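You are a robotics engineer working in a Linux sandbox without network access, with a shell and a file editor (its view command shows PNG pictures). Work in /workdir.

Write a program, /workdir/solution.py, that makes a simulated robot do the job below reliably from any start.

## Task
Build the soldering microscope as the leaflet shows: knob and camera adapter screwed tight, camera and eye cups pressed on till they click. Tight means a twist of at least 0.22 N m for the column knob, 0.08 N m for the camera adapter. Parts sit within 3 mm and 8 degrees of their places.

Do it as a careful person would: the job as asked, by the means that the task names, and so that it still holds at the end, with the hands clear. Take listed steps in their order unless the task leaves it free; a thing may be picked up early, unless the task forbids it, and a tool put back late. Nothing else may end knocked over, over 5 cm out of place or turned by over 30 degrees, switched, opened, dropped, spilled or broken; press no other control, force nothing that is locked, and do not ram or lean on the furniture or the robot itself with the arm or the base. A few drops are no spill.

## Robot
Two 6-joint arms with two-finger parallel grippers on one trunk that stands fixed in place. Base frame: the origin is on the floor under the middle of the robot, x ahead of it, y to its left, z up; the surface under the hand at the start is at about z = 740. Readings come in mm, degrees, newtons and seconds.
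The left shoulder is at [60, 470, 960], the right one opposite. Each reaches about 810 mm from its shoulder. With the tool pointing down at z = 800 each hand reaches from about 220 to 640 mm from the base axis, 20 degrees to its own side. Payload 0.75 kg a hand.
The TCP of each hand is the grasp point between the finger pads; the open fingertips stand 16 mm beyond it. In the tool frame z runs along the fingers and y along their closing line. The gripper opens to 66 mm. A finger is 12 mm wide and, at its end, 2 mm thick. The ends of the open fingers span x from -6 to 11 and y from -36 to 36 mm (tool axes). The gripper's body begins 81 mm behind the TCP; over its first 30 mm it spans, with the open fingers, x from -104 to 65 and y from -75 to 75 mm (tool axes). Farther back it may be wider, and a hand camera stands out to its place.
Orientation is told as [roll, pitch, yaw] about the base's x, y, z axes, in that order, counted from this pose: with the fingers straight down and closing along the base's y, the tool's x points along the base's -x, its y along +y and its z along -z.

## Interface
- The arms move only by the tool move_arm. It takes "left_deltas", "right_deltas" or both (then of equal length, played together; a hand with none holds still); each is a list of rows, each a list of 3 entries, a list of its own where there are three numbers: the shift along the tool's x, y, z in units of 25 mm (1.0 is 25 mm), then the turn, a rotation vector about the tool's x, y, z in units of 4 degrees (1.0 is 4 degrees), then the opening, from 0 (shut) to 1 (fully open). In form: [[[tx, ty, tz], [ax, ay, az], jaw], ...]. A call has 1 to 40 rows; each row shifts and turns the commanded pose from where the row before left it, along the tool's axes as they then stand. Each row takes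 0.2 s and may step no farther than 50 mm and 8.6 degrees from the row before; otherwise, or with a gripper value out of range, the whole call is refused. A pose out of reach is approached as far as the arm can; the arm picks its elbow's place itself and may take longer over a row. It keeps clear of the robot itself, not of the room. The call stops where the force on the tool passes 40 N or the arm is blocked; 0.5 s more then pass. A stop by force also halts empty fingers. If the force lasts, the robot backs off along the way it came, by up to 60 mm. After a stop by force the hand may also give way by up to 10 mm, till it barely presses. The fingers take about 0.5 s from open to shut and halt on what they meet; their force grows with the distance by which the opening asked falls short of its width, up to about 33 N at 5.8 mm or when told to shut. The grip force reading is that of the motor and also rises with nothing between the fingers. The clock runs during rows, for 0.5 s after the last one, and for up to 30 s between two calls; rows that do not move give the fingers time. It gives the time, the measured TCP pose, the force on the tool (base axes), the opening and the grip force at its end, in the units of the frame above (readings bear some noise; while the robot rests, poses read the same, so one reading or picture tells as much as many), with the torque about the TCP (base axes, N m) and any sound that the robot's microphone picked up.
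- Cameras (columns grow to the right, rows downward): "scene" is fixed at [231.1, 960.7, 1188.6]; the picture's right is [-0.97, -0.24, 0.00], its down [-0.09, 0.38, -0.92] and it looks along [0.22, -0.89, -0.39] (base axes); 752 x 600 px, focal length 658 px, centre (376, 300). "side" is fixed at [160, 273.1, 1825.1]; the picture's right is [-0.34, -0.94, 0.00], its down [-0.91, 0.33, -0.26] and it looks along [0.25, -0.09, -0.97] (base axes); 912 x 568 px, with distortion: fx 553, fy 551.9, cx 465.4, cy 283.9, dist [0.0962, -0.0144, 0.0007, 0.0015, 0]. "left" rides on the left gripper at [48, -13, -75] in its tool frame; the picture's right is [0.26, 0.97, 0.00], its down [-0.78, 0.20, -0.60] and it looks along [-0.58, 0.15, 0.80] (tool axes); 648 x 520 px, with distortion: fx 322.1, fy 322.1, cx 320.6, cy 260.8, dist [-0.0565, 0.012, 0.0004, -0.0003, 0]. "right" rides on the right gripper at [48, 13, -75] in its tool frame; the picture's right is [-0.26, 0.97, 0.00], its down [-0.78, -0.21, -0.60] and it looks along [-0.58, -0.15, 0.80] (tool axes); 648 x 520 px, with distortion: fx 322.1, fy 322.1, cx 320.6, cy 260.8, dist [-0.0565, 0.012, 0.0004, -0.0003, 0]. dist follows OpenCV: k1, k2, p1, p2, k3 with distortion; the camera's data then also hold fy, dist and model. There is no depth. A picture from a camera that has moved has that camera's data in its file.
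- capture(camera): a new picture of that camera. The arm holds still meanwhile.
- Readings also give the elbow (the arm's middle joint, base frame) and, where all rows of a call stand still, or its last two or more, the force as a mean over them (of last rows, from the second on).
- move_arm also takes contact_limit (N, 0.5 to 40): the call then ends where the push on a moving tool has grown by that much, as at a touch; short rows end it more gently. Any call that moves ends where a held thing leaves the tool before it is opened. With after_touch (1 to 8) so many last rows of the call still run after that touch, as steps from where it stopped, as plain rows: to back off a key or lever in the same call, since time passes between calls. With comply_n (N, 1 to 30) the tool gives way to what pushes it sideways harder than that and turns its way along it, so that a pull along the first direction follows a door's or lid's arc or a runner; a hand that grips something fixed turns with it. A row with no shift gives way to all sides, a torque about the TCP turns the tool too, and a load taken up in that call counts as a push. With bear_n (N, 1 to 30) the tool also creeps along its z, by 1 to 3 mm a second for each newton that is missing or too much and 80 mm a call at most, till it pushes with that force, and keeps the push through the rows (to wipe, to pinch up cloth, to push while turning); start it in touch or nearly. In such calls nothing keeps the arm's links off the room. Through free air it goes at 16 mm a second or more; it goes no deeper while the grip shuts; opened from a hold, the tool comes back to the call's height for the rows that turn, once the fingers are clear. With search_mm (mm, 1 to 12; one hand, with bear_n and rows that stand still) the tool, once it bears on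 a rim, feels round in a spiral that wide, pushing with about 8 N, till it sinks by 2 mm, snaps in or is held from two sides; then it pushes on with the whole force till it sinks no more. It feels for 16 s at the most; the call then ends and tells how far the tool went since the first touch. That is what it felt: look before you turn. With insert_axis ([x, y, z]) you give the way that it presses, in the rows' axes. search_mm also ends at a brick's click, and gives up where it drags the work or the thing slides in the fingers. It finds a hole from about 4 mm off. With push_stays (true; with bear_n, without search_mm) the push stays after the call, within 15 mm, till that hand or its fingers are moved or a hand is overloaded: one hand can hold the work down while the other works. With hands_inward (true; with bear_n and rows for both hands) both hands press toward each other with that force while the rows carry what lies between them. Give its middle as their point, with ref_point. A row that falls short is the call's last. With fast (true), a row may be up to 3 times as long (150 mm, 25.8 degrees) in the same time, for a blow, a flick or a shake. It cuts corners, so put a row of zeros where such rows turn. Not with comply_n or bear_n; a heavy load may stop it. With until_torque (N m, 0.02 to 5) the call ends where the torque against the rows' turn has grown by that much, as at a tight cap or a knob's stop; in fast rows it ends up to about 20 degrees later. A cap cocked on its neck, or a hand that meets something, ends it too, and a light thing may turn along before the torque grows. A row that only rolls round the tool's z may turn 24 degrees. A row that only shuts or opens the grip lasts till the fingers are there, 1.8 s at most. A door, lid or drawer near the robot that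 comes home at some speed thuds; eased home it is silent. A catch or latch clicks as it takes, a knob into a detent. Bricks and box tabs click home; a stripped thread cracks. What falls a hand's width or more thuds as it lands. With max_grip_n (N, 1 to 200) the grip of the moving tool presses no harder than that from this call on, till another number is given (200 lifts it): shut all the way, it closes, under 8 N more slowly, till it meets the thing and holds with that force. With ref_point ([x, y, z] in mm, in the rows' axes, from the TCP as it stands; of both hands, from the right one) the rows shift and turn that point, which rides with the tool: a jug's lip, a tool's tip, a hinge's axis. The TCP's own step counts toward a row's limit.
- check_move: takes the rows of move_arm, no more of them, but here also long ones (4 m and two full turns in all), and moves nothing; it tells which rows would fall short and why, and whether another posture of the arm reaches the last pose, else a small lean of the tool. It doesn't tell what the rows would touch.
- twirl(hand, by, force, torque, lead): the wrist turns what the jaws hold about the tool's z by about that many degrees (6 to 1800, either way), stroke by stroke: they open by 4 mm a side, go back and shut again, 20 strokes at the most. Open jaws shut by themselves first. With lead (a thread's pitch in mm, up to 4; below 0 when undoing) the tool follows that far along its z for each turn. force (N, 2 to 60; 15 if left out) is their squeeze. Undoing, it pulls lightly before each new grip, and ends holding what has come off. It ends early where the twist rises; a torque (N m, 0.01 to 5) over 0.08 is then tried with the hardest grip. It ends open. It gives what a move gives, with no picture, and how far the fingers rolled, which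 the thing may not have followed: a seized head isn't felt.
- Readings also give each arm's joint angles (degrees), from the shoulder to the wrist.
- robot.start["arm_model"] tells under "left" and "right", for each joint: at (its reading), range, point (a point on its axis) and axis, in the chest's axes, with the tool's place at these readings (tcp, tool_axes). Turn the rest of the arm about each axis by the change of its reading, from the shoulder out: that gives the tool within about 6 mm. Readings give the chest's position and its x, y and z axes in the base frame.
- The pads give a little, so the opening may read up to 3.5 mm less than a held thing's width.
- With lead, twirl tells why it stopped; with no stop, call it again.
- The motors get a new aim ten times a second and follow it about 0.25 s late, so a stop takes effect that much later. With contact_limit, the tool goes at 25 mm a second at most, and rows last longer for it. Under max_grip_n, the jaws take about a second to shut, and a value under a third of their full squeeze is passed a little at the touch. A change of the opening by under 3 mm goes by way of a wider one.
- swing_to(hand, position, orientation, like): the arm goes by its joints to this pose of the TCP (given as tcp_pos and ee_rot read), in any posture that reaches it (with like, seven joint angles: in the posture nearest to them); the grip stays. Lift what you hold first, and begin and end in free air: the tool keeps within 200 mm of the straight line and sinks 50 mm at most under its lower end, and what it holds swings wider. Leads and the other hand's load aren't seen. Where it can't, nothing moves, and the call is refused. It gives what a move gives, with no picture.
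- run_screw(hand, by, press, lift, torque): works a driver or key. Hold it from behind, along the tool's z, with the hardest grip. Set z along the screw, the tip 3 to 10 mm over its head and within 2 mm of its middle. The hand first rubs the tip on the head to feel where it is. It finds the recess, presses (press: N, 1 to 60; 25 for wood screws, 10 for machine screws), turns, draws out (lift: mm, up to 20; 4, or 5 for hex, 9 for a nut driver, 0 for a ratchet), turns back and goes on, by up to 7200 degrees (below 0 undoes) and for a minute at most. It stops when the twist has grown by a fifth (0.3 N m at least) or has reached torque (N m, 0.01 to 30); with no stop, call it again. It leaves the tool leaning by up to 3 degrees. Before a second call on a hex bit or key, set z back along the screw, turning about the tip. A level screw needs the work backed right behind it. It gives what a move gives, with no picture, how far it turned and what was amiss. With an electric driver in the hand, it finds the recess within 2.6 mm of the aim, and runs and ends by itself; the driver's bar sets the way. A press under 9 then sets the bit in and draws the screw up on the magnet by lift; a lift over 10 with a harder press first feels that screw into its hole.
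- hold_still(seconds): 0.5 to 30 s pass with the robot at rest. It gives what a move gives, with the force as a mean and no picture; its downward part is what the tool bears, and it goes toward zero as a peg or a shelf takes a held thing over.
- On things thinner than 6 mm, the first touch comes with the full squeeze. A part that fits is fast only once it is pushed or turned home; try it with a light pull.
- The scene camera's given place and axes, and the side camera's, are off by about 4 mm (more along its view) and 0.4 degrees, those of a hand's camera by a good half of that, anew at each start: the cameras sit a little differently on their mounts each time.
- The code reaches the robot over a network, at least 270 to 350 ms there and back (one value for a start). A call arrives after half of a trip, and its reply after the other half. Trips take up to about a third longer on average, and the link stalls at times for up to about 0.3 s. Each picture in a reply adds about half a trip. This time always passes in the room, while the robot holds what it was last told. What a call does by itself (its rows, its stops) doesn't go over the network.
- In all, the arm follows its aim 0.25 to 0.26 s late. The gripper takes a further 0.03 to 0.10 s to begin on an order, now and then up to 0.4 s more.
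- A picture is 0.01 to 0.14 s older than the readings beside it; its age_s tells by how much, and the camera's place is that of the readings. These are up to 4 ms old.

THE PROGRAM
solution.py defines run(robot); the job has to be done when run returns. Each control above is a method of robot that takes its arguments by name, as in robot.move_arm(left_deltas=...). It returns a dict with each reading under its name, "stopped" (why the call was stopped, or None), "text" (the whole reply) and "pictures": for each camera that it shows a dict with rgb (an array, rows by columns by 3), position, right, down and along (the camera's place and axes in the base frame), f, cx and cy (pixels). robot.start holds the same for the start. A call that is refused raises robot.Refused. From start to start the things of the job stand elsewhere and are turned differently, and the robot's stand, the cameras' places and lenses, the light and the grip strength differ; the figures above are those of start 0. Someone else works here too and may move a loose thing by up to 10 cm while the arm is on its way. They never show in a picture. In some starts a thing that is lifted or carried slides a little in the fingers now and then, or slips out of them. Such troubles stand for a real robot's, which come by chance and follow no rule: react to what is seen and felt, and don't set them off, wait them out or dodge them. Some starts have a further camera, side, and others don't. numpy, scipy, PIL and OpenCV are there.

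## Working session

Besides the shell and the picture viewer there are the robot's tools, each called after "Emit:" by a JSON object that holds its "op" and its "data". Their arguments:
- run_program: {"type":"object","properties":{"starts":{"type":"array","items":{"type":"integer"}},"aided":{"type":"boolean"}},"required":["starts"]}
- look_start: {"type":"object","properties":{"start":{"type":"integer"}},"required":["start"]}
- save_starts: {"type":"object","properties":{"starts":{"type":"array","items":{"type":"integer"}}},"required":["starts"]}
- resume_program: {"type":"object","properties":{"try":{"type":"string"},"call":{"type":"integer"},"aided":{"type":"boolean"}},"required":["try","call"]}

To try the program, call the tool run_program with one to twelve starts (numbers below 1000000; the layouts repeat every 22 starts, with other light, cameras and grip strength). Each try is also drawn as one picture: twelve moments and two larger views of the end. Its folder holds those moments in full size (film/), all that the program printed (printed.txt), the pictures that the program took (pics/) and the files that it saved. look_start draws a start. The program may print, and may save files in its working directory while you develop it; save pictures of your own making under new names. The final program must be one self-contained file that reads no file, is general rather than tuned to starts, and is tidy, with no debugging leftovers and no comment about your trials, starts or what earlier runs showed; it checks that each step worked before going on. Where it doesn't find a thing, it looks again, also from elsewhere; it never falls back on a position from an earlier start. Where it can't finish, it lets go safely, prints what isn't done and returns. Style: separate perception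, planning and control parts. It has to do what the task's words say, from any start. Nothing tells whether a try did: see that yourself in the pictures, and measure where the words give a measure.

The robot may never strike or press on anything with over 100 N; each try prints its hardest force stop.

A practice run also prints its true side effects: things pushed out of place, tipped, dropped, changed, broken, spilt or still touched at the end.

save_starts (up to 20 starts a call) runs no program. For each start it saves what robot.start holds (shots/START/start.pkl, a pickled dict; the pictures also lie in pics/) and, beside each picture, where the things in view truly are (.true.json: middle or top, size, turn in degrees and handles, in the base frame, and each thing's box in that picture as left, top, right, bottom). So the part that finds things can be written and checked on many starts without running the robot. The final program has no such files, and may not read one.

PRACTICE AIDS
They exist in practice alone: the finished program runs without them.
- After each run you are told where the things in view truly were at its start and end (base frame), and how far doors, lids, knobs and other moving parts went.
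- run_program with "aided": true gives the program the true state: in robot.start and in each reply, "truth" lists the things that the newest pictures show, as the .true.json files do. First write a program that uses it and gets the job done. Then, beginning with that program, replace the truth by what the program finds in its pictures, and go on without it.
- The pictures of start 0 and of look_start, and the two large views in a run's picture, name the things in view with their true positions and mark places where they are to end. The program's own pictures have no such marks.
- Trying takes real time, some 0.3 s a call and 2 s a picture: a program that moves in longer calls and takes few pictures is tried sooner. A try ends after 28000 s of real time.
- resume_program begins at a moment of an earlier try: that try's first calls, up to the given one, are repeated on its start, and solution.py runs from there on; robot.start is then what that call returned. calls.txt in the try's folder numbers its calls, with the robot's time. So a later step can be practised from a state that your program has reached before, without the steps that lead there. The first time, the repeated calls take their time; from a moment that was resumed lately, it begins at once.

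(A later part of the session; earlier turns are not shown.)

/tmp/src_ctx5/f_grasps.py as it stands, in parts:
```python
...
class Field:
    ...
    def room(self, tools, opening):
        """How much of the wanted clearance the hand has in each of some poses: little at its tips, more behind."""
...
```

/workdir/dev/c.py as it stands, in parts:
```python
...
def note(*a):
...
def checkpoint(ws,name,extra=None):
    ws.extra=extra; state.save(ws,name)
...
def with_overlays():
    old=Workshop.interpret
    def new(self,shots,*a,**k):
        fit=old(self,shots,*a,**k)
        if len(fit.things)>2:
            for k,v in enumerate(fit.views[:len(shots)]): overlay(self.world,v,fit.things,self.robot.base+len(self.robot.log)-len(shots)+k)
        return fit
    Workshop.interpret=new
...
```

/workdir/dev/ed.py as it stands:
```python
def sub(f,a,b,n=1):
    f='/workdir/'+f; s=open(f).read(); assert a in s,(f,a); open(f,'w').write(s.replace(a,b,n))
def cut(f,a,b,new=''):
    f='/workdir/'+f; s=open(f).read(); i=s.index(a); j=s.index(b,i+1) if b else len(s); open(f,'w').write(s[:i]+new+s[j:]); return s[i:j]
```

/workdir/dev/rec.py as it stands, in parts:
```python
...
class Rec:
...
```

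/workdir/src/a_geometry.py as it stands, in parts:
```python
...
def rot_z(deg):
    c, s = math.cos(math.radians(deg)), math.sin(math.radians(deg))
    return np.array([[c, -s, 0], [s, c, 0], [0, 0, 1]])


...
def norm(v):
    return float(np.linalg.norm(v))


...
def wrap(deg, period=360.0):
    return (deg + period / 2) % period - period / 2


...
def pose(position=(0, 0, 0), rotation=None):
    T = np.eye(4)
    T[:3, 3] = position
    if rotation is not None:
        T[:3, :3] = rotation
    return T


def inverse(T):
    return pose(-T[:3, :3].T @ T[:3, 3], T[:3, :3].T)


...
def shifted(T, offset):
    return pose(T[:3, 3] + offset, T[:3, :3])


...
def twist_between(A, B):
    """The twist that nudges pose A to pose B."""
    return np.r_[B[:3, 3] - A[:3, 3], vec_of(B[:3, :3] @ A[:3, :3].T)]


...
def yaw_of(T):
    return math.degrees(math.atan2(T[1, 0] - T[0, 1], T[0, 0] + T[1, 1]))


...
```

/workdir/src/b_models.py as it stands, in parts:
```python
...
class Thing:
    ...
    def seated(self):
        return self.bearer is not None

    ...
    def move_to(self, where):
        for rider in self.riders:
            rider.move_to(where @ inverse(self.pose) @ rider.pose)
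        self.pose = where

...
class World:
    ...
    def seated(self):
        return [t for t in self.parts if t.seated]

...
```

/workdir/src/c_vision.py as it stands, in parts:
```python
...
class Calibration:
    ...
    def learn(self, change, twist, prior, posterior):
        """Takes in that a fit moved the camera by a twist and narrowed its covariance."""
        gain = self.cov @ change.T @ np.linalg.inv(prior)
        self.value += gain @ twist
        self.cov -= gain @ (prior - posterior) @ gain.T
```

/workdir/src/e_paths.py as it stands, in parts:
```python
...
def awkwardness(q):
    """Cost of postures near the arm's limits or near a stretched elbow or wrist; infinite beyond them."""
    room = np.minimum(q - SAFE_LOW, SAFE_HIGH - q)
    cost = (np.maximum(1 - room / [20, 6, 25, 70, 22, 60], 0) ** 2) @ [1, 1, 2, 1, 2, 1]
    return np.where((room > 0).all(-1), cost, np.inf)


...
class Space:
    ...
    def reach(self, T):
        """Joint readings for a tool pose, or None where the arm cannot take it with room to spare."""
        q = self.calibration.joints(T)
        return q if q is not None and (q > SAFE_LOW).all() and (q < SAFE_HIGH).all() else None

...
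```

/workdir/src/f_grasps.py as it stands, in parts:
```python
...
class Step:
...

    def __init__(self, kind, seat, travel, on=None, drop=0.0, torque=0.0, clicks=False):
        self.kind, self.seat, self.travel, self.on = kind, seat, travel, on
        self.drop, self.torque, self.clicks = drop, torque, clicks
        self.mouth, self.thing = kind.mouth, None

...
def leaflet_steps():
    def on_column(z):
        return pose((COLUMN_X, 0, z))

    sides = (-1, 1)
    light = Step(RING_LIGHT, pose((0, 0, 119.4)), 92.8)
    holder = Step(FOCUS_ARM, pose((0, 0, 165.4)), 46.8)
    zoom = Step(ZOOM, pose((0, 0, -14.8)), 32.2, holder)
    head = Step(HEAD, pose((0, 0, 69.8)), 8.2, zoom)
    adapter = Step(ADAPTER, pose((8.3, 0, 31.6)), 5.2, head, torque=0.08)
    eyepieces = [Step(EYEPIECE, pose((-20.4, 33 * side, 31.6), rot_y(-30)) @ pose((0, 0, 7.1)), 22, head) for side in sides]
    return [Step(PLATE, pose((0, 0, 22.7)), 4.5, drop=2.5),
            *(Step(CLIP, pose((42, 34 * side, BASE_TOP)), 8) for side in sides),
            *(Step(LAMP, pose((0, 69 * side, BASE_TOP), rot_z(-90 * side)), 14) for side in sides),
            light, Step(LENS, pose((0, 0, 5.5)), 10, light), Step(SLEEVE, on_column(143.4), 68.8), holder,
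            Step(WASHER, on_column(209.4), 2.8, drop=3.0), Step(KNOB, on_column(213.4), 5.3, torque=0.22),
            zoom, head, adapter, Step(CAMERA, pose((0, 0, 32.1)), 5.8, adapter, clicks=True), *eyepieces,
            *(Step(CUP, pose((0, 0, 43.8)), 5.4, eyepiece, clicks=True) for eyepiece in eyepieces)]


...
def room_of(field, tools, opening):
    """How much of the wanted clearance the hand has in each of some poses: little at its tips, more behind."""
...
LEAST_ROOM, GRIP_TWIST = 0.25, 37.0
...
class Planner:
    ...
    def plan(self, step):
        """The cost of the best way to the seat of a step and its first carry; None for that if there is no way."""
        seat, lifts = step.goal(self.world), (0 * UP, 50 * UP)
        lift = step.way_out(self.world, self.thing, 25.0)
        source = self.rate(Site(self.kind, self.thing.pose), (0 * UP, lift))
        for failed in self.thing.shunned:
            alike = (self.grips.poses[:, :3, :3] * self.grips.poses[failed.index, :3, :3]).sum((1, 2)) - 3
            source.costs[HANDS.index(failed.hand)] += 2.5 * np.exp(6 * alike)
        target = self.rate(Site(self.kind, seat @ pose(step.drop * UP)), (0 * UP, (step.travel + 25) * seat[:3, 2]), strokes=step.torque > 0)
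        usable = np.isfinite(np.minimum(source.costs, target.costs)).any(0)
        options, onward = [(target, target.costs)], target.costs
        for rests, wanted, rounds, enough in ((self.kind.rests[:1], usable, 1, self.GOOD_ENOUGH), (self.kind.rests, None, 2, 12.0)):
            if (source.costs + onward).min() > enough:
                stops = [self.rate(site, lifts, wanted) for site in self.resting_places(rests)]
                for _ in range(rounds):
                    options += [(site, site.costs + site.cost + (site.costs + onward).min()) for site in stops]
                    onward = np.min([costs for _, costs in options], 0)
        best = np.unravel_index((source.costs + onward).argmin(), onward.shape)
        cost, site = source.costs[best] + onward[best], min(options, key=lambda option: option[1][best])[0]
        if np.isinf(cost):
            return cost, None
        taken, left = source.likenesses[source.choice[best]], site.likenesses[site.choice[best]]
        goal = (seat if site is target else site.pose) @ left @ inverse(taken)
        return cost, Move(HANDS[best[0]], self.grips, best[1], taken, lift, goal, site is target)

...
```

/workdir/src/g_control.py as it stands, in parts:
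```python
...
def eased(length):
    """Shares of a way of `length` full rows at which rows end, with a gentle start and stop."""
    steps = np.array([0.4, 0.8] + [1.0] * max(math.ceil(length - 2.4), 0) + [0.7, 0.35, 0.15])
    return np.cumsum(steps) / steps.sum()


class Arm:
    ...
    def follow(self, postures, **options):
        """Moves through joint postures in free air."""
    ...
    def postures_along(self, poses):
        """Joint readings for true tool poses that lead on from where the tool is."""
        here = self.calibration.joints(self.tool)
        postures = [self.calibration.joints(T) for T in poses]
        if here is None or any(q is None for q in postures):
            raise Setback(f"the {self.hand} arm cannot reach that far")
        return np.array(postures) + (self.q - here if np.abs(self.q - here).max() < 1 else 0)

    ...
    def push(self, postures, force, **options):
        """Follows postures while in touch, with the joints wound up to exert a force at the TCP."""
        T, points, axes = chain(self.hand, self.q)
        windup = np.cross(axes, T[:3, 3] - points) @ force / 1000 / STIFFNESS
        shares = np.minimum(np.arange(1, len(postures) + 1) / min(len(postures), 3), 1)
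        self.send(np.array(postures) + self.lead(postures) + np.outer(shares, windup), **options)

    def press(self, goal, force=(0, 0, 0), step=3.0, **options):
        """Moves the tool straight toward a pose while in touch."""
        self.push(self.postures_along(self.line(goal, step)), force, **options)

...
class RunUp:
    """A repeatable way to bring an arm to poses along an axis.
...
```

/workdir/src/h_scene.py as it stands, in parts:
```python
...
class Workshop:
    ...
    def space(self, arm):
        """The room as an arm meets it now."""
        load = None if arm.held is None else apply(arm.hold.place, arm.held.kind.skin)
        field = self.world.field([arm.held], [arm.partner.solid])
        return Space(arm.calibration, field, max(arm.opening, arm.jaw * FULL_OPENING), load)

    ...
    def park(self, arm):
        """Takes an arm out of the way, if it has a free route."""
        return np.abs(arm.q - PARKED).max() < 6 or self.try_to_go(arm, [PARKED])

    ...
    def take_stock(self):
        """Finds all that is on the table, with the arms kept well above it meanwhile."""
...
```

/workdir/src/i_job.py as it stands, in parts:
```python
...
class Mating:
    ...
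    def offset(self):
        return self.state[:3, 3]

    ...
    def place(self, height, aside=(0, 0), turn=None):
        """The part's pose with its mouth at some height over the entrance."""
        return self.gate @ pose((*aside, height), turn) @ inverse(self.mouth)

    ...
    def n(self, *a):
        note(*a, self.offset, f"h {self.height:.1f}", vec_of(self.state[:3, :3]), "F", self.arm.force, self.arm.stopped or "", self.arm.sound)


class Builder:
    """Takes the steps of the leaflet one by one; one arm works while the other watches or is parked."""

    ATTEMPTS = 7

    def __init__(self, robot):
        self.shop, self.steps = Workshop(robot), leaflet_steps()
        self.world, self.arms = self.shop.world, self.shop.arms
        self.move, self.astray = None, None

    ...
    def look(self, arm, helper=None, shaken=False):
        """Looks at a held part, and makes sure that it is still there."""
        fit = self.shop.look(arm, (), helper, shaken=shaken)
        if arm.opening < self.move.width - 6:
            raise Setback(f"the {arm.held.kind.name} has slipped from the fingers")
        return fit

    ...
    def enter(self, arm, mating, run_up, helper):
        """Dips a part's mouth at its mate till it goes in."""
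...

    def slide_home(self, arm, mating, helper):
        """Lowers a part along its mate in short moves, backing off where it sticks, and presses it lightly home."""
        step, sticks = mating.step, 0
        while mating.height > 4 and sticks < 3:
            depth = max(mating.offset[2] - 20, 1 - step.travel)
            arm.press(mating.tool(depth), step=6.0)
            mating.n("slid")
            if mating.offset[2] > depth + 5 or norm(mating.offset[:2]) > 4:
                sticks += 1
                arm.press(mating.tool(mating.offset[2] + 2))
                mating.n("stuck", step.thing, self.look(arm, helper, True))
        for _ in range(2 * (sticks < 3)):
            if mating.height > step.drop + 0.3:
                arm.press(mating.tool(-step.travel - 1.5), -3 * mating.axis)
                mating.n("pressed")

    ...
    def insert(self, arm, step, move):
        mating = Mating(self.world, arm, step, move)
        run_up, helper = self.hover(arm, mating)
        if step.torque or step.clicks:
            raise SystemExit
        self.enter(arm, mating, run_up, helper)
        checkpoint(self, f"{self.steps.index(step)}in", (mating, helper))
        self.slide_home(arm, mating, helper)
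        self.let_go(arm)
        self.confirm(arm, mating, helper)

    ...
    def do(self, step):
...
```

```bash
cd /workdir && cp -r src /tmp/src_ctx8 && python - <<'EOF'
import sys; sys.path.insert(0,'dev')
from ed import *
sub('src/i_job.py','''class Builder:
''','''class Strokes:
    """Turns a part on its thread by arcs about the thread's axis, with a new grip for each."""

    def __init__(self, arm, mating, space, opening):
        self.arm, self.mating, self.opening = arm, mating, opening
        self.grip = inverse(mating.place(0)) @ mating.tool(0)
        self.first, self.last = self.limit(space, 5, 25), self.limit(space, -5, 90)
        self.turned = 0.0

    def tool(self, turn):
        sunk = min(self.turned / 360 * self.mating.step.pitch + 0.4, self.mating.step.travel)
        return self.mating.place(-sunk, turn=rot_z(turn)) @ self.grip

    @property
    def at(self):
        return yaw_of(inverse(self.mating.gate) @ self.arm.tool @ inverse(self.grip) @ self.mating.mouth)

    def limit(self, space, way, most):
        """How far the hand can go round one way, in reach and with room."""
        turn, before = 0, self.arm.q
        while abs(turn) < most:
            tool = self.tool(turn + way)
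            q, low = space.reach(tool), shifted(tool, -self.mating.step.travel * self.mating.axis)
            if q is None or np.abs(q - before).max() > 14 or awkwardness(q) > 2.5 or room_of(space.field, low[None], self.opening)[0] < LEAST_ROOM:
                break
            turn, before = turn + way, q
        return turn

    def arc(self, end, pace):
        start = self.at
        return self.arm.postures_along([self.tool(start + (end - start) * share) for share in eased(abs(end - start) / pace)])

    def turn(self, press=0.0, most=180.0, pace=6.0, **options):
        """Grips the part and turns it on; tells whether the call was stopped."""
        arm, start = self.arm, self.at
        arm.jaw = 0.0
        arm.push(self.arc(max(self.last, start - most), pace), -press * self.mating.axis, wait=1, **options)
        self.turned += start - self.at
        return bool(arm.stopped)

    def go_back(self):
        arm, goal = self.arm, self.tool(self.first)
        arm.jaw = self.opening / FULL_OPENING
        arm.follow(self.arc(self.first, 7.0), wait=1)
        note("back", twist_between(goal, arm.tool)[:3])
        for _ in range(2):
            if norm(twist_between(goal, arm.tool)[:3]) > 3.5:
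                arm.learn(goal, 0.5)
                RunUp(arm, goal, self.mating.axis).to(goal)
                note("  again", twist_between(goal, arm.tool)[:3])


class Builder:
''')
sub('src/i_job.py','''        if step.torque or step.clicks:
            raise SystemExit
        self.enter(arm, mating, run_up, helper)
        checkpoint(self, f"{self.steps.index(step)}in", (mating, helper))
        self.slide_home(arm, mating, helper)
''','''        if step.pitch:
            self.touch(arm, mating, run_up, helper)
            self.screw(arm, mating, helper)
            helper = None
        elif step.clicks:
            self.touch(arm, mating, run_up, helper)
            self.snap(arm, mating, helper)
        else:
            self.enter(arm, mating, run_up, helper)
            self.slide_home(arm, mating, helper)
''')
sub('src/i_job.py','''    def slide_home(''','''    def touch(self, arm, mating, run_up, helper):
        """Centres a part over a mate that holds it from the first touch on, and sets it on lightly."""
        for _ in range(4):
            run_up.to(mating.tool(4))
            mating.n("hop")
            miss = norm(mating.offset[:2])
            arm.learn(mating.tool(4), 0.6)
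            if miss < 0.6:
                break
        mating.n("look", arm.held, self.look(arm, helper))
        run_up.to(mating.tool(-1.5))
        mating.n("touch")

    def screw(self, arm, mating, helper):
        raise NotImplementedError

    def snap(self, arm, mating, helper):
        raise NotImplementedError

    def slide_home(''')
sub('src/f_grasps.py','drop=0.0, torque=0.0, clicks=False','drop=0.0, pitch=0.0, clicks=False')
sub('src/f_grasps.py','self.drop, self.torque, self.clicks = drop, torque, clicks','self.drop, self.pitch, self.clicks = drop, pitch, clicks')
sub('src/f_grasps.py','torque=0.08','pitch=1.0')
sub('src/f_grasps.py','torque=0.22','pitch=1.25')
sub('src/f_grasps.py','strokes=step.torque > 0','strokes=step.pitch > 0')
EOF
cat > solution.py <<'EOF'
import sys; sys.path.insert(0,'/workdir/dev')
from c import *
with_overlays()
def tr(*names):
    t=Rec.current.truth or []
    return ' '.join(f"{n}:{[int(v) for v in x['centre']]}/{x.get('yaw')}/{x.get('tilt')}" for n in names for x in t if n in x['name'])
def yaw_truth(n):
    return ([x.get('yaw') for x in Rec.current.truth or [] if n in x['name']]+[None])[0]
def screw(b,arm,m,helper):
    th=arm.held; m.n('look',th,b.look(arm,helper,True),tr('knob','adapter','head','focus'))
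    y0=yaw_truth('head')
    if helper: b.shop.park(helper)
    s=Strokes(arm,m,b.shop.space(arm),b.move.opening); note('range',s.first,s.last)
    s.turn(2.0); m.n('turn',arm.torque*100); m.n('look',th,b.look(arm,None,True),tr('knob','adapter','head','focus'))
    k=0
    while s.turned<2600:
        s.go_back(); st=s.turn(until_torque=.12); m.n('turn',s.turned,arm.opening,arm.torque*100); k+=1
        if th.kind is ADAPTER or k%4==0 or st:
            Rec.current.capture(camera=arm.hand); note(tr('knob','adapter','head','zoom','focus'))
            if th.kind is ADAPTER and y0 is not None and yaw_truth('head') is not None and abs(wrap(yaw_truth('head')-y0))>8: note('HEAD TURNS'); break
        if st: break
    if th.kind is KNOB:
        s.go_back(); s.turn(most=35,pace=3); m.n('tight',s.turned,arm.torque*100)
    else:
        for F in (0,6,12):
            s.go_back(); s.turn(F,most=8,pace=2); m.n('tight',F,s.turned,arm.torque*100); Rec.current.capture(camera=arm.hand); note(tr('adapter','head','zoom','focus'))
        d=yaw_truth('head')
        if d is not None and y0 is not None:
            h=m.step.on.thing; h.move_to(h.pose@pose(rotation=rot_z(wrap(d-y0))))
def snap(b,arm,m,helper):
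    th=arm.held; m.n('look',th,b.look(arm,helper,True),tr('head','focus'))
    for F in (0,3,6,9,12,16,20,25):
        arm.press(m.tool(-m.step.travel),-F*m.axis); m.n('press',F); c='click' in arm.sound
        m.n('look',th,b.look(arm,helper,True),tr('head','focus'))
        if c or arm.stopped: break
Builder.screw=screw; Builder.snap=snap
def run(robot):
    b=Builder(Rec(robot)); b.ATTEMPTS=3; b.shop.take_stock(); checkpoint(b,'stock')
    try:
        for i,step in list(enumerate(b.steps))[5:]:
            b.do(step); checkpoint(b,f'{i}done'); note('DONE',i,tr('ring light','focus','head'),[round(yaw_of(t.pose),1) for t in b.world.seated() if not t.kind.is_round])
    except Setback as e: note('GAVE UP',e)
EOF
python -c "import solution"
```

```text
(no output)
```

```bash
cd /workdir && python - <<'EOF'
import sys; sys.path.insert(0,'dev')
from ed import *
sub('src/i_job.py','''        self.first, self.last = self.limit(space, 5, 25), self.limit(space, -5, 90)
        self.turned = 0.0
''','''        self.turned = 0.0
        self.first, self.last = self.limit(space, 5, 25), self.limit(space, -5, 90)
''')
EOF
python -c "import solution"
```

```text
(no output)
```

Emit:
{"op": "run_program", "data": {"starts": [0,7,2,9], "aided": true}}

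```text
start 0: the program ran to its end; ended at 658 s after 253 calls; force stops 0; side effects: ms washer is still touched; picture: runs/027_start0/film.png
truly, at the start (base frame, mm): blue stage plate middle [357.0, 371.0, 753.0], turned 28.0 degrees; stage clip middle [332.0, 176.0, 751.0], turned 105.0 degrees; stage clip middle [326.0, 295.0, 757.0], turned -107.0 degrees; yellow spot lamp middle [375.0, 21.0, 782.0], turned -38.0 degrees; yellow spot lamp middle [478.0, -109.0, 782.0], turned 167.0 degrees; ring light middle [560.0, 255.0, 761.0], turned -90.0 degrees; red guard lens middle [508.0, -192.0, 758.0], turned -90.0 degrees; brass spacer sleeve middle [522.0, -314.0, 760.0], turned 173.0 degrees; focus arm middle [528.0, 455.0, 770.0], turned 8.0 degrees; black column washer middle [372.0, -222.0, 758.0], turned -90.0 degrees; zoom body middle [693.0, -143.0, 779.0], turned -169.0 degrees; prism head middle [642.0, -252.0, 781.0], turned -5.0 degrees; eyepiece middle [360.0, 113.0, 773.0], turned 1.0 degrees; eyepiece middle [317.0, -50.0, 764.0], turned -147.0 degrees; column knob middle [411.0, -140.0, 761.0], turned -156.0 degrees; camera adapter middle [574.0, -96.0, 768.0], turned -129.0 degrees
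truly, at the end (base frame, mm): blue stage plate middle [357.0, 371.0, 753.0], turned 28.0 degrees; stage clip middle [332.0, 176.0, 751.0], turned 105.0 degrees; stage clip middle [326.0, 295.0, 757.0], turned -107.0 degrees; yellow spot lamp middle [376.0, 21.0, 782.0], turned -38.0 degrees; yellow spot lamp middle [478.0, -109.0, 782.0], turned 167.0 degrees; ring light middle [541.0, 42.0, 870.0], turned -92.0 degrees; red guard lens middle [503.0, 44.0, 873.0], turned -101.0 degrees; brass spacer sleeve middle [602.0, 40.0, 894.0], turned 122.0 degrees; focus arm middle [544.0, 39.0, 926.0], turned -90.0 degrees; black column washer middle [603.0, 38.0, 1009.0], turned -17.0 degrees; zoom body middle [693.0, -143.0, 779.0], turned -169.0 degrees; prism head middle [642.0, -252.0, 781.0], turned -5.0 degrees; eyepiece middle [360.0, 113.0, 773.0], turned 1.0 degrees; eyepiece middle [317.0, -50.0, 764.0], turned -147.0 degrees; column knob middle [411.0, -140.0, 761.0], turned -156.0 degrees; camera adapter middle [574.0, -96.0, 768.0], turned -129.0 degrees
Trying again: the column washer does not go in.
Trying again: there is no room to put the column washer down.
Trying again: there is no room to put the column washer down.

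start 7: the program ran to its end; ended at 726 s after 267 calls; force stops 1, the hardest at 40 N; side effects: ms arm is still touched; ms washer is still touched; picture: runs/027_start7/film.png
truly, at the start (base frame, mm): blue stage plate middle [321.0, 376.0, 753.0], turned 12.0 degrees; stage clip middle [340.0, 297.0, 757.0], turned 29.0 degrees; stage clip middle [463.0, -96.0, 757.0], turned 60.0 degrees; yellow spot lamp middle [527.0, 169.0, 782.0], turned -10.0 degrees; yellow spot lamp middle [354.0, 158.0, 782.0], turned -21.0 degrees; ring light middle [510.0, 255.0, 761.0], turned -90.0 degrees; red guard lens middle [294.0, -20.0, 758.0], turned 125.0 degrees; brass spacer sleeve middle [596.0, -272.0, 760.0], turned -123.0 degrees; focus arm middle [459.0, 459.0, 769.0], turned 16.0 degrees; black column washer middle [322.0, -222.0, 758.0], turned -90.0 degrees; zoom body middle [565.0, -110.0, 788.0], turned -90.0 degrees; prism head middle [353.0, -424.0, 772.0], turned -127.0 degrees; eyepiece middle [278.0, 127.0, 764.0], turned 170.0 degrees; eyepiece middle [383.0, -246.0, 773.0], turned 139.0 degrees; column knob middle [472.0, -268.0, 761.0], turned -97.0 degrees; camera adapter middle [589.0, -206.0, 768.0], turned -142.0 degrees
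truly, at the end (base frame, mm): blue stage plate middle [321.0, 376.0, 753.0], turned 12.0 degrees; stage clip middle [340.0, 297.0, 757.0], turned 29.0 degrees; stage clip middle [463.0, -96.0, 757.0], turned 60.0 degrees; yellow spot lamp middle [527.0, 169.0, 782.0], turned -10.0 degrees; yellow spot lamp middle [354.0, 158.0, 782.0], turned -21.0 degrees; ring light middle [491.0, 39.0, 870.0], turned -90.0 degrees; red guard lens middle [453.0, 39.0, 873.0], turned 150.0 degrees; brass spacer sleeve middle [551.0, 39.0, 894.0], turned -151.0 degrees; focus arm middle [494.0, 40.0, 926.0], turned -91.0 degrees; black column washer middle [552.0, 40.0, 956.0], turned 120.0 degrees; zoom body middle [565.0, -110.0, 788.0], turned -90.0 degrees; prism head middle [353.0, -424.0, 772.0], turned -127.0 degrees; eyepiece middle [278.0, 127.0, 764.0], turned 170.0 degrees; eyepiece middle [383.0, -246.0, 773.0], turned 139.0 degrees; column knob middle [472.0, -268.0, 761.0], turned -97.0 degrees; camera adapter middle [589.0, -206.0, 768.0], turned -142.0 degrees
Trying again: the fingers have not closed on the column washer.
Trying again: the column washer is not where it was.
Trying again: the column washer does not go in.

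start 2: the program ran to its end; ended at 569 s after 203 calls; force stops 0; side effects: none; picture: runs/027_start2/film.png
truly, at the start (base frame, mm): blue stage plate middle [370.0, 323.0, 753.0], turned -119.0 degrees; stage clip middle [346.0, 186.0, 757.0], turned -50.0 degrees; stage clip middle [373.0, -89.0, 757.0], turned 4.0 degrees; yellow spot lamp middle [675.0, 124.0, 773.0], turned -134.0 degrees; yellow spot lamp middle [692.0, -379.0, 773.0], turned -73.0 degrees; ring light middle [560.0, 155.0, 761.0], turned -90.0 degrees; red guard lens middle [334.0, -471.0, 755.0], turned 69.0 degrees; brass spacer sleeve middle [351.0, -167.0, 760.0], turned 67.0 degrees; focus arm middle [558.0, 321.0, 771.0], turned -60.0 degrees; black column washer middle [372.0, -322.0, 758.0], turned -90.0 degrees; zoom body middle [615.0, -210.0, 788.0], turned -90.0 degrees; prism head middle [595.0, -332.0, 781.0], turned -110.0 degrees; eyepiece middle [312.0, -385.0, 764.0], turned -170.0 degrees; eyepiece middle [503.0, -338.0, 773.0], turned -176.0 degrees; column knob middle [380.0, -262.0, 761.0], turned -47.0 degrees; camera adapter middle [312.0, -299.0, 759.0], turned 10.0 degrees
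truly, at the end (base frame, mm): blue stage plate middle [370.0, 323.0, 753.0], turned -119.0 degrees; stage clip middle [346.0, 186.0, 757.0], turned -50.0 degrees; stage clip middle [373.0, -89.0, 757.0], turned 4.0 degrees; yellow spot lamp middle [675.0, 124.0, 773.0], turned -134.0 degrees; yellow spot lamp middle [692.0, -379.0, 773.0], turned -73.0 degrees; ring light middle [541.0, -59.0, 870.0], turned -90.0 degrees; red guard lens middle [503.0, -59.0, 872.0], turned -16.0 degrees; brass spacer sleeve middle [601.0, -59.0, 894.0], turned 172.0 degrees; focus arm middle [558.0, 321.0, 771.0], turned -60.0 degrees; black column washer middle [372.0, -322.0, 758.0], turned -90.0 degrees; zoom body middle [615.0, -210.0, 788.0], turned -90.0 degrees; prism head middle [595.0, -332.0, 781.0], turned -110.0 degrees; eyepiece middle [312.0, -385.0, 764.0], turned -170.0 degrees; eyepiece middle [503.0, -338.0, 773.0], turned -176.0 degrees; column knob middle [380.0, -262.0, 761.0], turned -47.0 degrees; camera adapter middle [312.0, -299.0, 759.0], turned 10.0 degrees
Trying again: there is no focus arm in reach.
Trying again: there is no focus arm in reach.
Trying again: there is no focus arm in reach.

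start 9: the program ran to its end; ended at 1541 s after 492 calls; force stops 0; side effects: ms head is still touched; picture: runs/027_start9/film.png
truly, at the start (base frame, mm): blue stage plate middle [326.0, 212.0, 753.0], turned 4.0 degrees; stage clip middle [264.0, 284.0, 748.0], turned -28.0 degrees; stage clip middle [350.0, 125.0, 757.0], turned 161.0 degrees; yellow spot lamp middle [398.0, 308.0, 782.0], turned 99.0 degrees; yellow spot lamp middle [494.0, 109.0, 782.0], turned -42.0 degrees; ring light middle [510.0, 205.0, 761.0], turned -90.0 degrees; red guard lens middle [559.0, -418.0, 756.0], turned -107.0 degrees; brass spacer sleeve middle [460.0, -354.0, 760.0], turned 106.0 degrees; focus arm middle [588.0, 420.0, 769.0], turned 176.0 degrees; black column washer middle [322.0, -272.0, 758.0], turned -90.0 degrees; zoom body middle [598.0, -149.0, 788.0], turned -90.0 degrees; prism head middle [558.0, -276.0, 781.0], turned -124.0 degrees; eyepiece middle [381.0, -318.0, 773.0], turned 83.0 degrees; eyepiece middle [277.0, 51.0, 764.0], turned -50.0 degrees; column knob middle [309.0, -204.0, 761.0], turned 42.0 degrees; camera adapter middle [402.0, -494.0, 759.0], turned -167.0 degrees
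truly, at the end (base frame, mm): blue stage plate middle [326.0, 212.0, 753.0], turned 4.0 degrees; stage clip middle [264.0, 284.0, 748.0], turned -28.0 degrees; stage clip middle [350.0, 125.0, 757.0], turned 161.0 degrees; yellow spot lamp middle [397.0, 308.0, 782.0], turned 99.0 degrees; yellow spot lamp middle [494.0, 109.0, 782.0], turned -42.0 degrees; ring light middle [491.0, -7.0, 871.0], turned -93.0 degrees; red guard lens middle [453.0, -5.0, 874.0], turned 95.0 degrees; brass spacer sleeve middle [550.0, -10.0, 894.0], turned 22.0 degrees; focus arm middle [494.0, -9.0, 927.0], turned -91.0 degrees; black column washer middle [551.0, -11.0, 951.0], turned 60.0 degrees; zoom body middle [453.0, -8.0, 930.0], turned -110.0 degrees; prism head middle [445.0, -6.0, 995.0], turned -92.0 degrees; eyepiece middle [381.0, -318.0, 773.0], turned 83.0 degrees; eyepiece middle [277.0, 51.0, 764.0], turned -50.0 degrees; column knob middle [551.0, -10.0, 965.0], turned 133.0 degrees; camera adapter middle [402.0, -494.0, 759.0], turned -167.0 degrees
Trying again: the prism head does not go in.
Trying again: the prism head does not go in.
Trying again: the prism head does not go in.
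```

```bash
cd /workdir; for s in 0 7; do echo "#### $s"; awk '/== column washer/{p=1} p' runs/027_start$s/notes.txt | cut -c1-190; done
```

```text
#### 0
191 == column washer right True 60.0
194 inspect T(  1  0 -0)[111/142 bg 266/273] eye cup [84 84] column knob [27 27] eye cup [63 65]
197 inspect T(  1  0  0)[134/158 bg 82/82 | 110/142 bg 92/96]
198 in (-0.7 -0.8 -0.0)
199 shut 37.4 35.2
201 held T( -2  3  1)[98/117 bg 101/102] (-1.2 0.6 0.1 -0.1 0.4 0.1)
203 above T( -1 -4  2)[122/127 bg 252/297] (-3.3 -2.2 26.6) h 29.4 (-0.5 0.0 0.3) F (-9.2 -7.6 -0.7)  
207 hover T(  1  0  2)[133/136 bg 304/345 | 54/61 bg 262/380] (2.8 4.6 14.8) h 17.6 (0.5 0.0 -0.1) F (0.5 0.7 2.8)  
210 hover T(  0 -0  2)[116/122 bg 238/299 | 48/61 bg 245/346] (0.2 0.4 1.7) h 4.5 (-0.2 0.1 0.1) F (2.4 2.2 2.3)  
211 try (0.0 -0.0) (0.8 1.0 -0.9) h 1.9 (0.6 -0.1 -0.1) F (4.4 2.5 5.7)  
212 try (0.0 0.0) (-0.2 1.1 -1.1) h 1.7 (0.3 -0.0 0.2) F (1.8 1.6 3.8)  
214 look T(  1  0  1)[109/124 bg 226/276 | 50/56 bg 249/349] (-0.0 0.7 -0.9) h 1.9 (0.3 -0.1 0.2) F (1.8 1.6 3.8)  
215 try (-0.0 0.0) (0.3 0.6 -1.1) h 1.7 (0.2 -0.4 0.1) F (4.7 3.4 4.9)  
217 look T(  1  0  1)[111/124 bg 222/276 | 46/56 bg 253/350] (-0.1 1.0 -1.1) h 1.7 (0.1 -0.3 0.1) F (4.7 3.4 4.9)  
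218 try (0.0 0.0) (-0.2 0.3 -1.2) h 1.6 (0.0 -0.3 0.4) F (0.5 0.0 3.0)  
220 look T(  1 -0  1)[112/123 bg 223/276 | 48/57 bg 250/348] (-0.1 0.7 -1.2) h 1.6 (-0.0 -0.3 0.4) F (0.5 0.0 3.0)  
221 try (-0.0 -0.0) (-0.9 0.8 -1.1) h 1.7 (0.4 -0.3 0.3) F (2.1 2.0 5.0)  
223 look T(  1 -0  1)[117/126 bg 214/276 | 45/55 bg 254/349] (-1.0 0.8 -1.0) h 1.8 (0.9 -0.7 0.3) F (2.1 2.0 5.0)  
224 try (-0.0 0.0) (0.3 0.7 -1.0) h 1.8 (0.2 -0.3 0.3) F (6.8 3.8 4.4)  
226 look T(  1 -0  1)[113/125 bg 219/277 | 45/56 bg 250/349] (0.1 1.0 -1.1) h 1.7 (0.0 -0.2 0.3) F (6.8 3.8 4.4)  
227 try (-0.0 -0.0) (1.1 -1.4 1.1) h 3.9 (0.4 -0.1 -0.1) F (0.9 1.1 3.2)  
228 try (-0.0 -0.0) (-1.0 0.3 -1.1) h 1.7 (0.2 -0.0 0.2) F (-0.4 0.3 3.8)  
230 look T(  1 -0  1)[118/127 bg 221/276 | 49/54 bg 260/349] (-0.9 0.0 -1.0) h 1.8 (0.5 -0.3 0.2) F (-0.4 0.3 3.8)  
231 try (-0.0 -0.0) (-0.5 0.1 -0.9) h 1.9 (0.2 0.0 0.3) F (-0.5 0.1 4.2)  
233 look T(  1 -1  1)[110/127 bg 224/281 | 48/54 bg 251/349] (-0.6 0.2 -0.9) h 1.9 (0.2 0.2 0.3) F (-0.5 0.1 4.2)  
234 try (0.0 0.0) (3.2 -1.2 1.3) h 4.1 (0.7 -0.6 -0.3) F (2.1 0.0 6.0)  
235 try (-0.0 0.0) (-1.1 0.6 -0.9) h 1.9 (0.2 -0.4 0.1) F (0.8 0.1 1.6)  
237 look T(  1 -0  1)[118/128 bg 223/276 | 44/54 bg 254/349] (-0.9 0.4 -0.9) h 1.9 (0.3 -0.5 0.1) F (0.8 0.1 1.6)  
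238 try (-0.0 0.0) (-0.8 0.1 -0.9) h 1.9 (-0.1 -0.1 0.3) F (-2.3 -2.4 2.9)  
240 look T(  1 -1  1)[118/126 bg 217/282 | 49/54 bg 259/348] (-0.8 0.1 -0.8) h 2.0 (-0.1 -0.1 0.3) F (-2.3 -2.4 2.9)  
241 try (0.0 0.0) (0.0 0.4 -1.0) h 1.8 (0.1 -0.4 0.1) F (-0.9 -1.0 4.6)  
243 look T(  2 -0  1)[111/125 bg 215/281 | 43/59 bg 251/350] (-0.1 1.1 -1.0) h 1.8 (0.0 -0.4 0.2) F (-0.9 -1.0 4.6)  
244 try (-0.0 -0.0) (3.1 -0.9 1.1) h 3.9 (0.6 -0.5 -0.0) F (-0.1 -0.2 4.0)  
246 look T(  1 -0  1)[111/125 bg 232/282 | 51/62 bg 239/341] (3.1 -1.6 1.2) h 4.0 (0.7 -0.6 -0.1) F (-0.1 -0.2 4.0)  
246 SETBACK the column washer does not go in
250 SETBACK there is no room to put the column washer down
253 SETBACK there is no room to put the column washer down
253 GAVE UP the column washer could not be fitted
#### 7
203 == column washer right True 50.0
206 inspect T( -3  0 -0)[109/134 bg 226/270] eyepiece [136 162] eye cup [0 0] column knob [17 28]
209 inspect T( -4  0  0)[113/181 bg 40/47 | 116/139 bg 73/80]
210 in (1.2 0.9 0.9)
211 in (0.6 1.3 1.5)
212 in (-0.7 -0.2 -0.6)
213 shut 37.4 28.8
213 SETBACK the fingers have not closed on the column washer
215 == column washer right True 50.0
217 inspect T( -1  0-12)[43/137 bg 294/329] eyepiece [129 150] eye cup [0 0] column knob [36 39]
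217 SETBACK the column washer is not where it was
225 searched []
225 == column washer right True 70.0
227 inspect T( -3  3 -1)[119/133 bg 723/855] eyepiece [128 153] eye cup [0 0] column knob [60 68]
230 inspect T( -4  2  0)[154/185 bg 84/91 | 119/133 bg 538/644]
231 in (-1.1 1.0 0.0)
232 shut 37.4 33.6
234 held T( -3  2  1)[134/167 bg 68/75] (-0.7 -2.9 -0.7 -0.0 0.0 -0.1)
236 above T( -4  2  0)[144/185 bg 431/517] (1.3 -1.0 23.4) h 26.2 (-0.9 1.6 -0.0) F (-5.1 -4.8 0.7)  
240 hover T( -3  2  0)[142/184 bg 430/533 | 13/22 bg 244/346] (-1.5 1.8 15.3) h 18.1 (-0.2 0.7 0.3) F (1.6 1.4 1.3)  
243 hover T( -3  3  1)[137/187 bg 443/529 | 12/32 bg 233/305] (0.3 -0.0 3.0) h 5.8 (0.2 -0.5 -0.0) F (1.1 1.2 1.9)  
244 try (0.0 -0.0) (0.4 1.0 1.5) h 4.3 (1.0 -0.1 -0.3) F (1.7 3.2 5.0)  
245 try (0.0 0.0) (0.2 -0.1 1.1) h 3.9 (0.7 -0.1 0.1) F (-1.0 -0.7 3.7)  
247 look T( -3  2 -0)[132/185 bg 477/547 | 5/25 bg 208/304] (0.7 0.2 1.6) h 4.4 (0.6 0.5 0.0) F (-1.0 -0.7 3.7)  
248 try (-0.0 0.0) (0.1 0.4 1.9) h 4.7 (0.7 0.0 -0.0) F (1.7 1.6 5.2)  
249 try (0.0 0.0) (-0.5 -0.8 1.9) h 4.7 (0.8 0.1 -0.0) F (-0.6 0.1 4.9)  
250 try (-0.0 -0.0) (0.6 0.5 2.1) h 4.9 (0.5 -0.0 -0.1) F (0.6 1.5 4.3)  
252 look T( -3  2  0)[132/186 bg 460/527 | 8/25 bg 227/312] (0.3 0.3 2.4) h 5.2 (0.3 -0.0 -0.2) F (0.6 1.5 4.3)  
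253 try (-0.0 0.0) (0.1 -0.1 2.2) h 5.0 (0.7 0.1 -0.1) F (-3.6 -0.2 4.3)  
254 try (-0.0 -0.0) (0.6 -0.0 2.3) h 5.1 (0.6 -0.0 -0.1) F (-0.2 -0.2 4.7)  
255 try (-0.0 -0.0) (0.3 0.4 2.3) h 5.1 (0.6 -0.0 -0.1) F (-0.6 -0.6 3.4)  
257 look T( -3  2  0)[139/188 bg 459/529 | 10/25 bg 232/314] (0.4 0.2 2.4) h 5.2 (0.5 0.1 0.0) F (-0.6 -0.6 3.4)  
258 try (-0.0 -0.0) (0.2 0.8 2.4) h 5.2 (0.7 -0.1 -0.1) F (0.0 0.1 5.1)  
259 try (0.0 0.0) (-0.1 0.2 2.4) h 5.2 (0.6 -0.0 0.0) F (3.2 2.1 3.4)  
260 try (-0.0 0.0) (-0.3 -0.6 2.2) h 5.0 (0.7 -0.0 -0.3) F (-0.8 -0.3 5.1)  
262 look T( -3  2  0)[129/186 bg 461/544 | 7/24 bg 226/310] (-0.2 -0.5 2.1) h 4.9 (0.8 -0.0 -0.2) F (-0.8 -0.3 5.1)  
263 try (-0.0 0.0) (-2.2 0.4 1.5) h 4.3 (0.3 0.0 0.1) F (-0.8 -1.9 4.1)  
264 try (0.0 0.0) (-0.1 -0.3 2.2) h 5.0 (0.5 0.4 -0.0) F (-3.8 -2.3 5.7)  
265 try (-0.0 -0.0) (1.3 0.3 2.4) h 5.2 (0.2 0.1 0.0) F (-0.1 0.7 3.4)  
267 look T( -4  2  1)[133/187 bg 466/526 | 8/25 bg 232/318] (1.0 0.2 2.7) h 5.5 (0.1 -0.2 -0.0) F (-0.1 0.7 3.4)  
267 SETBACK the column washer does not go in
267 GAVE UP the column washer could not be fitted
```

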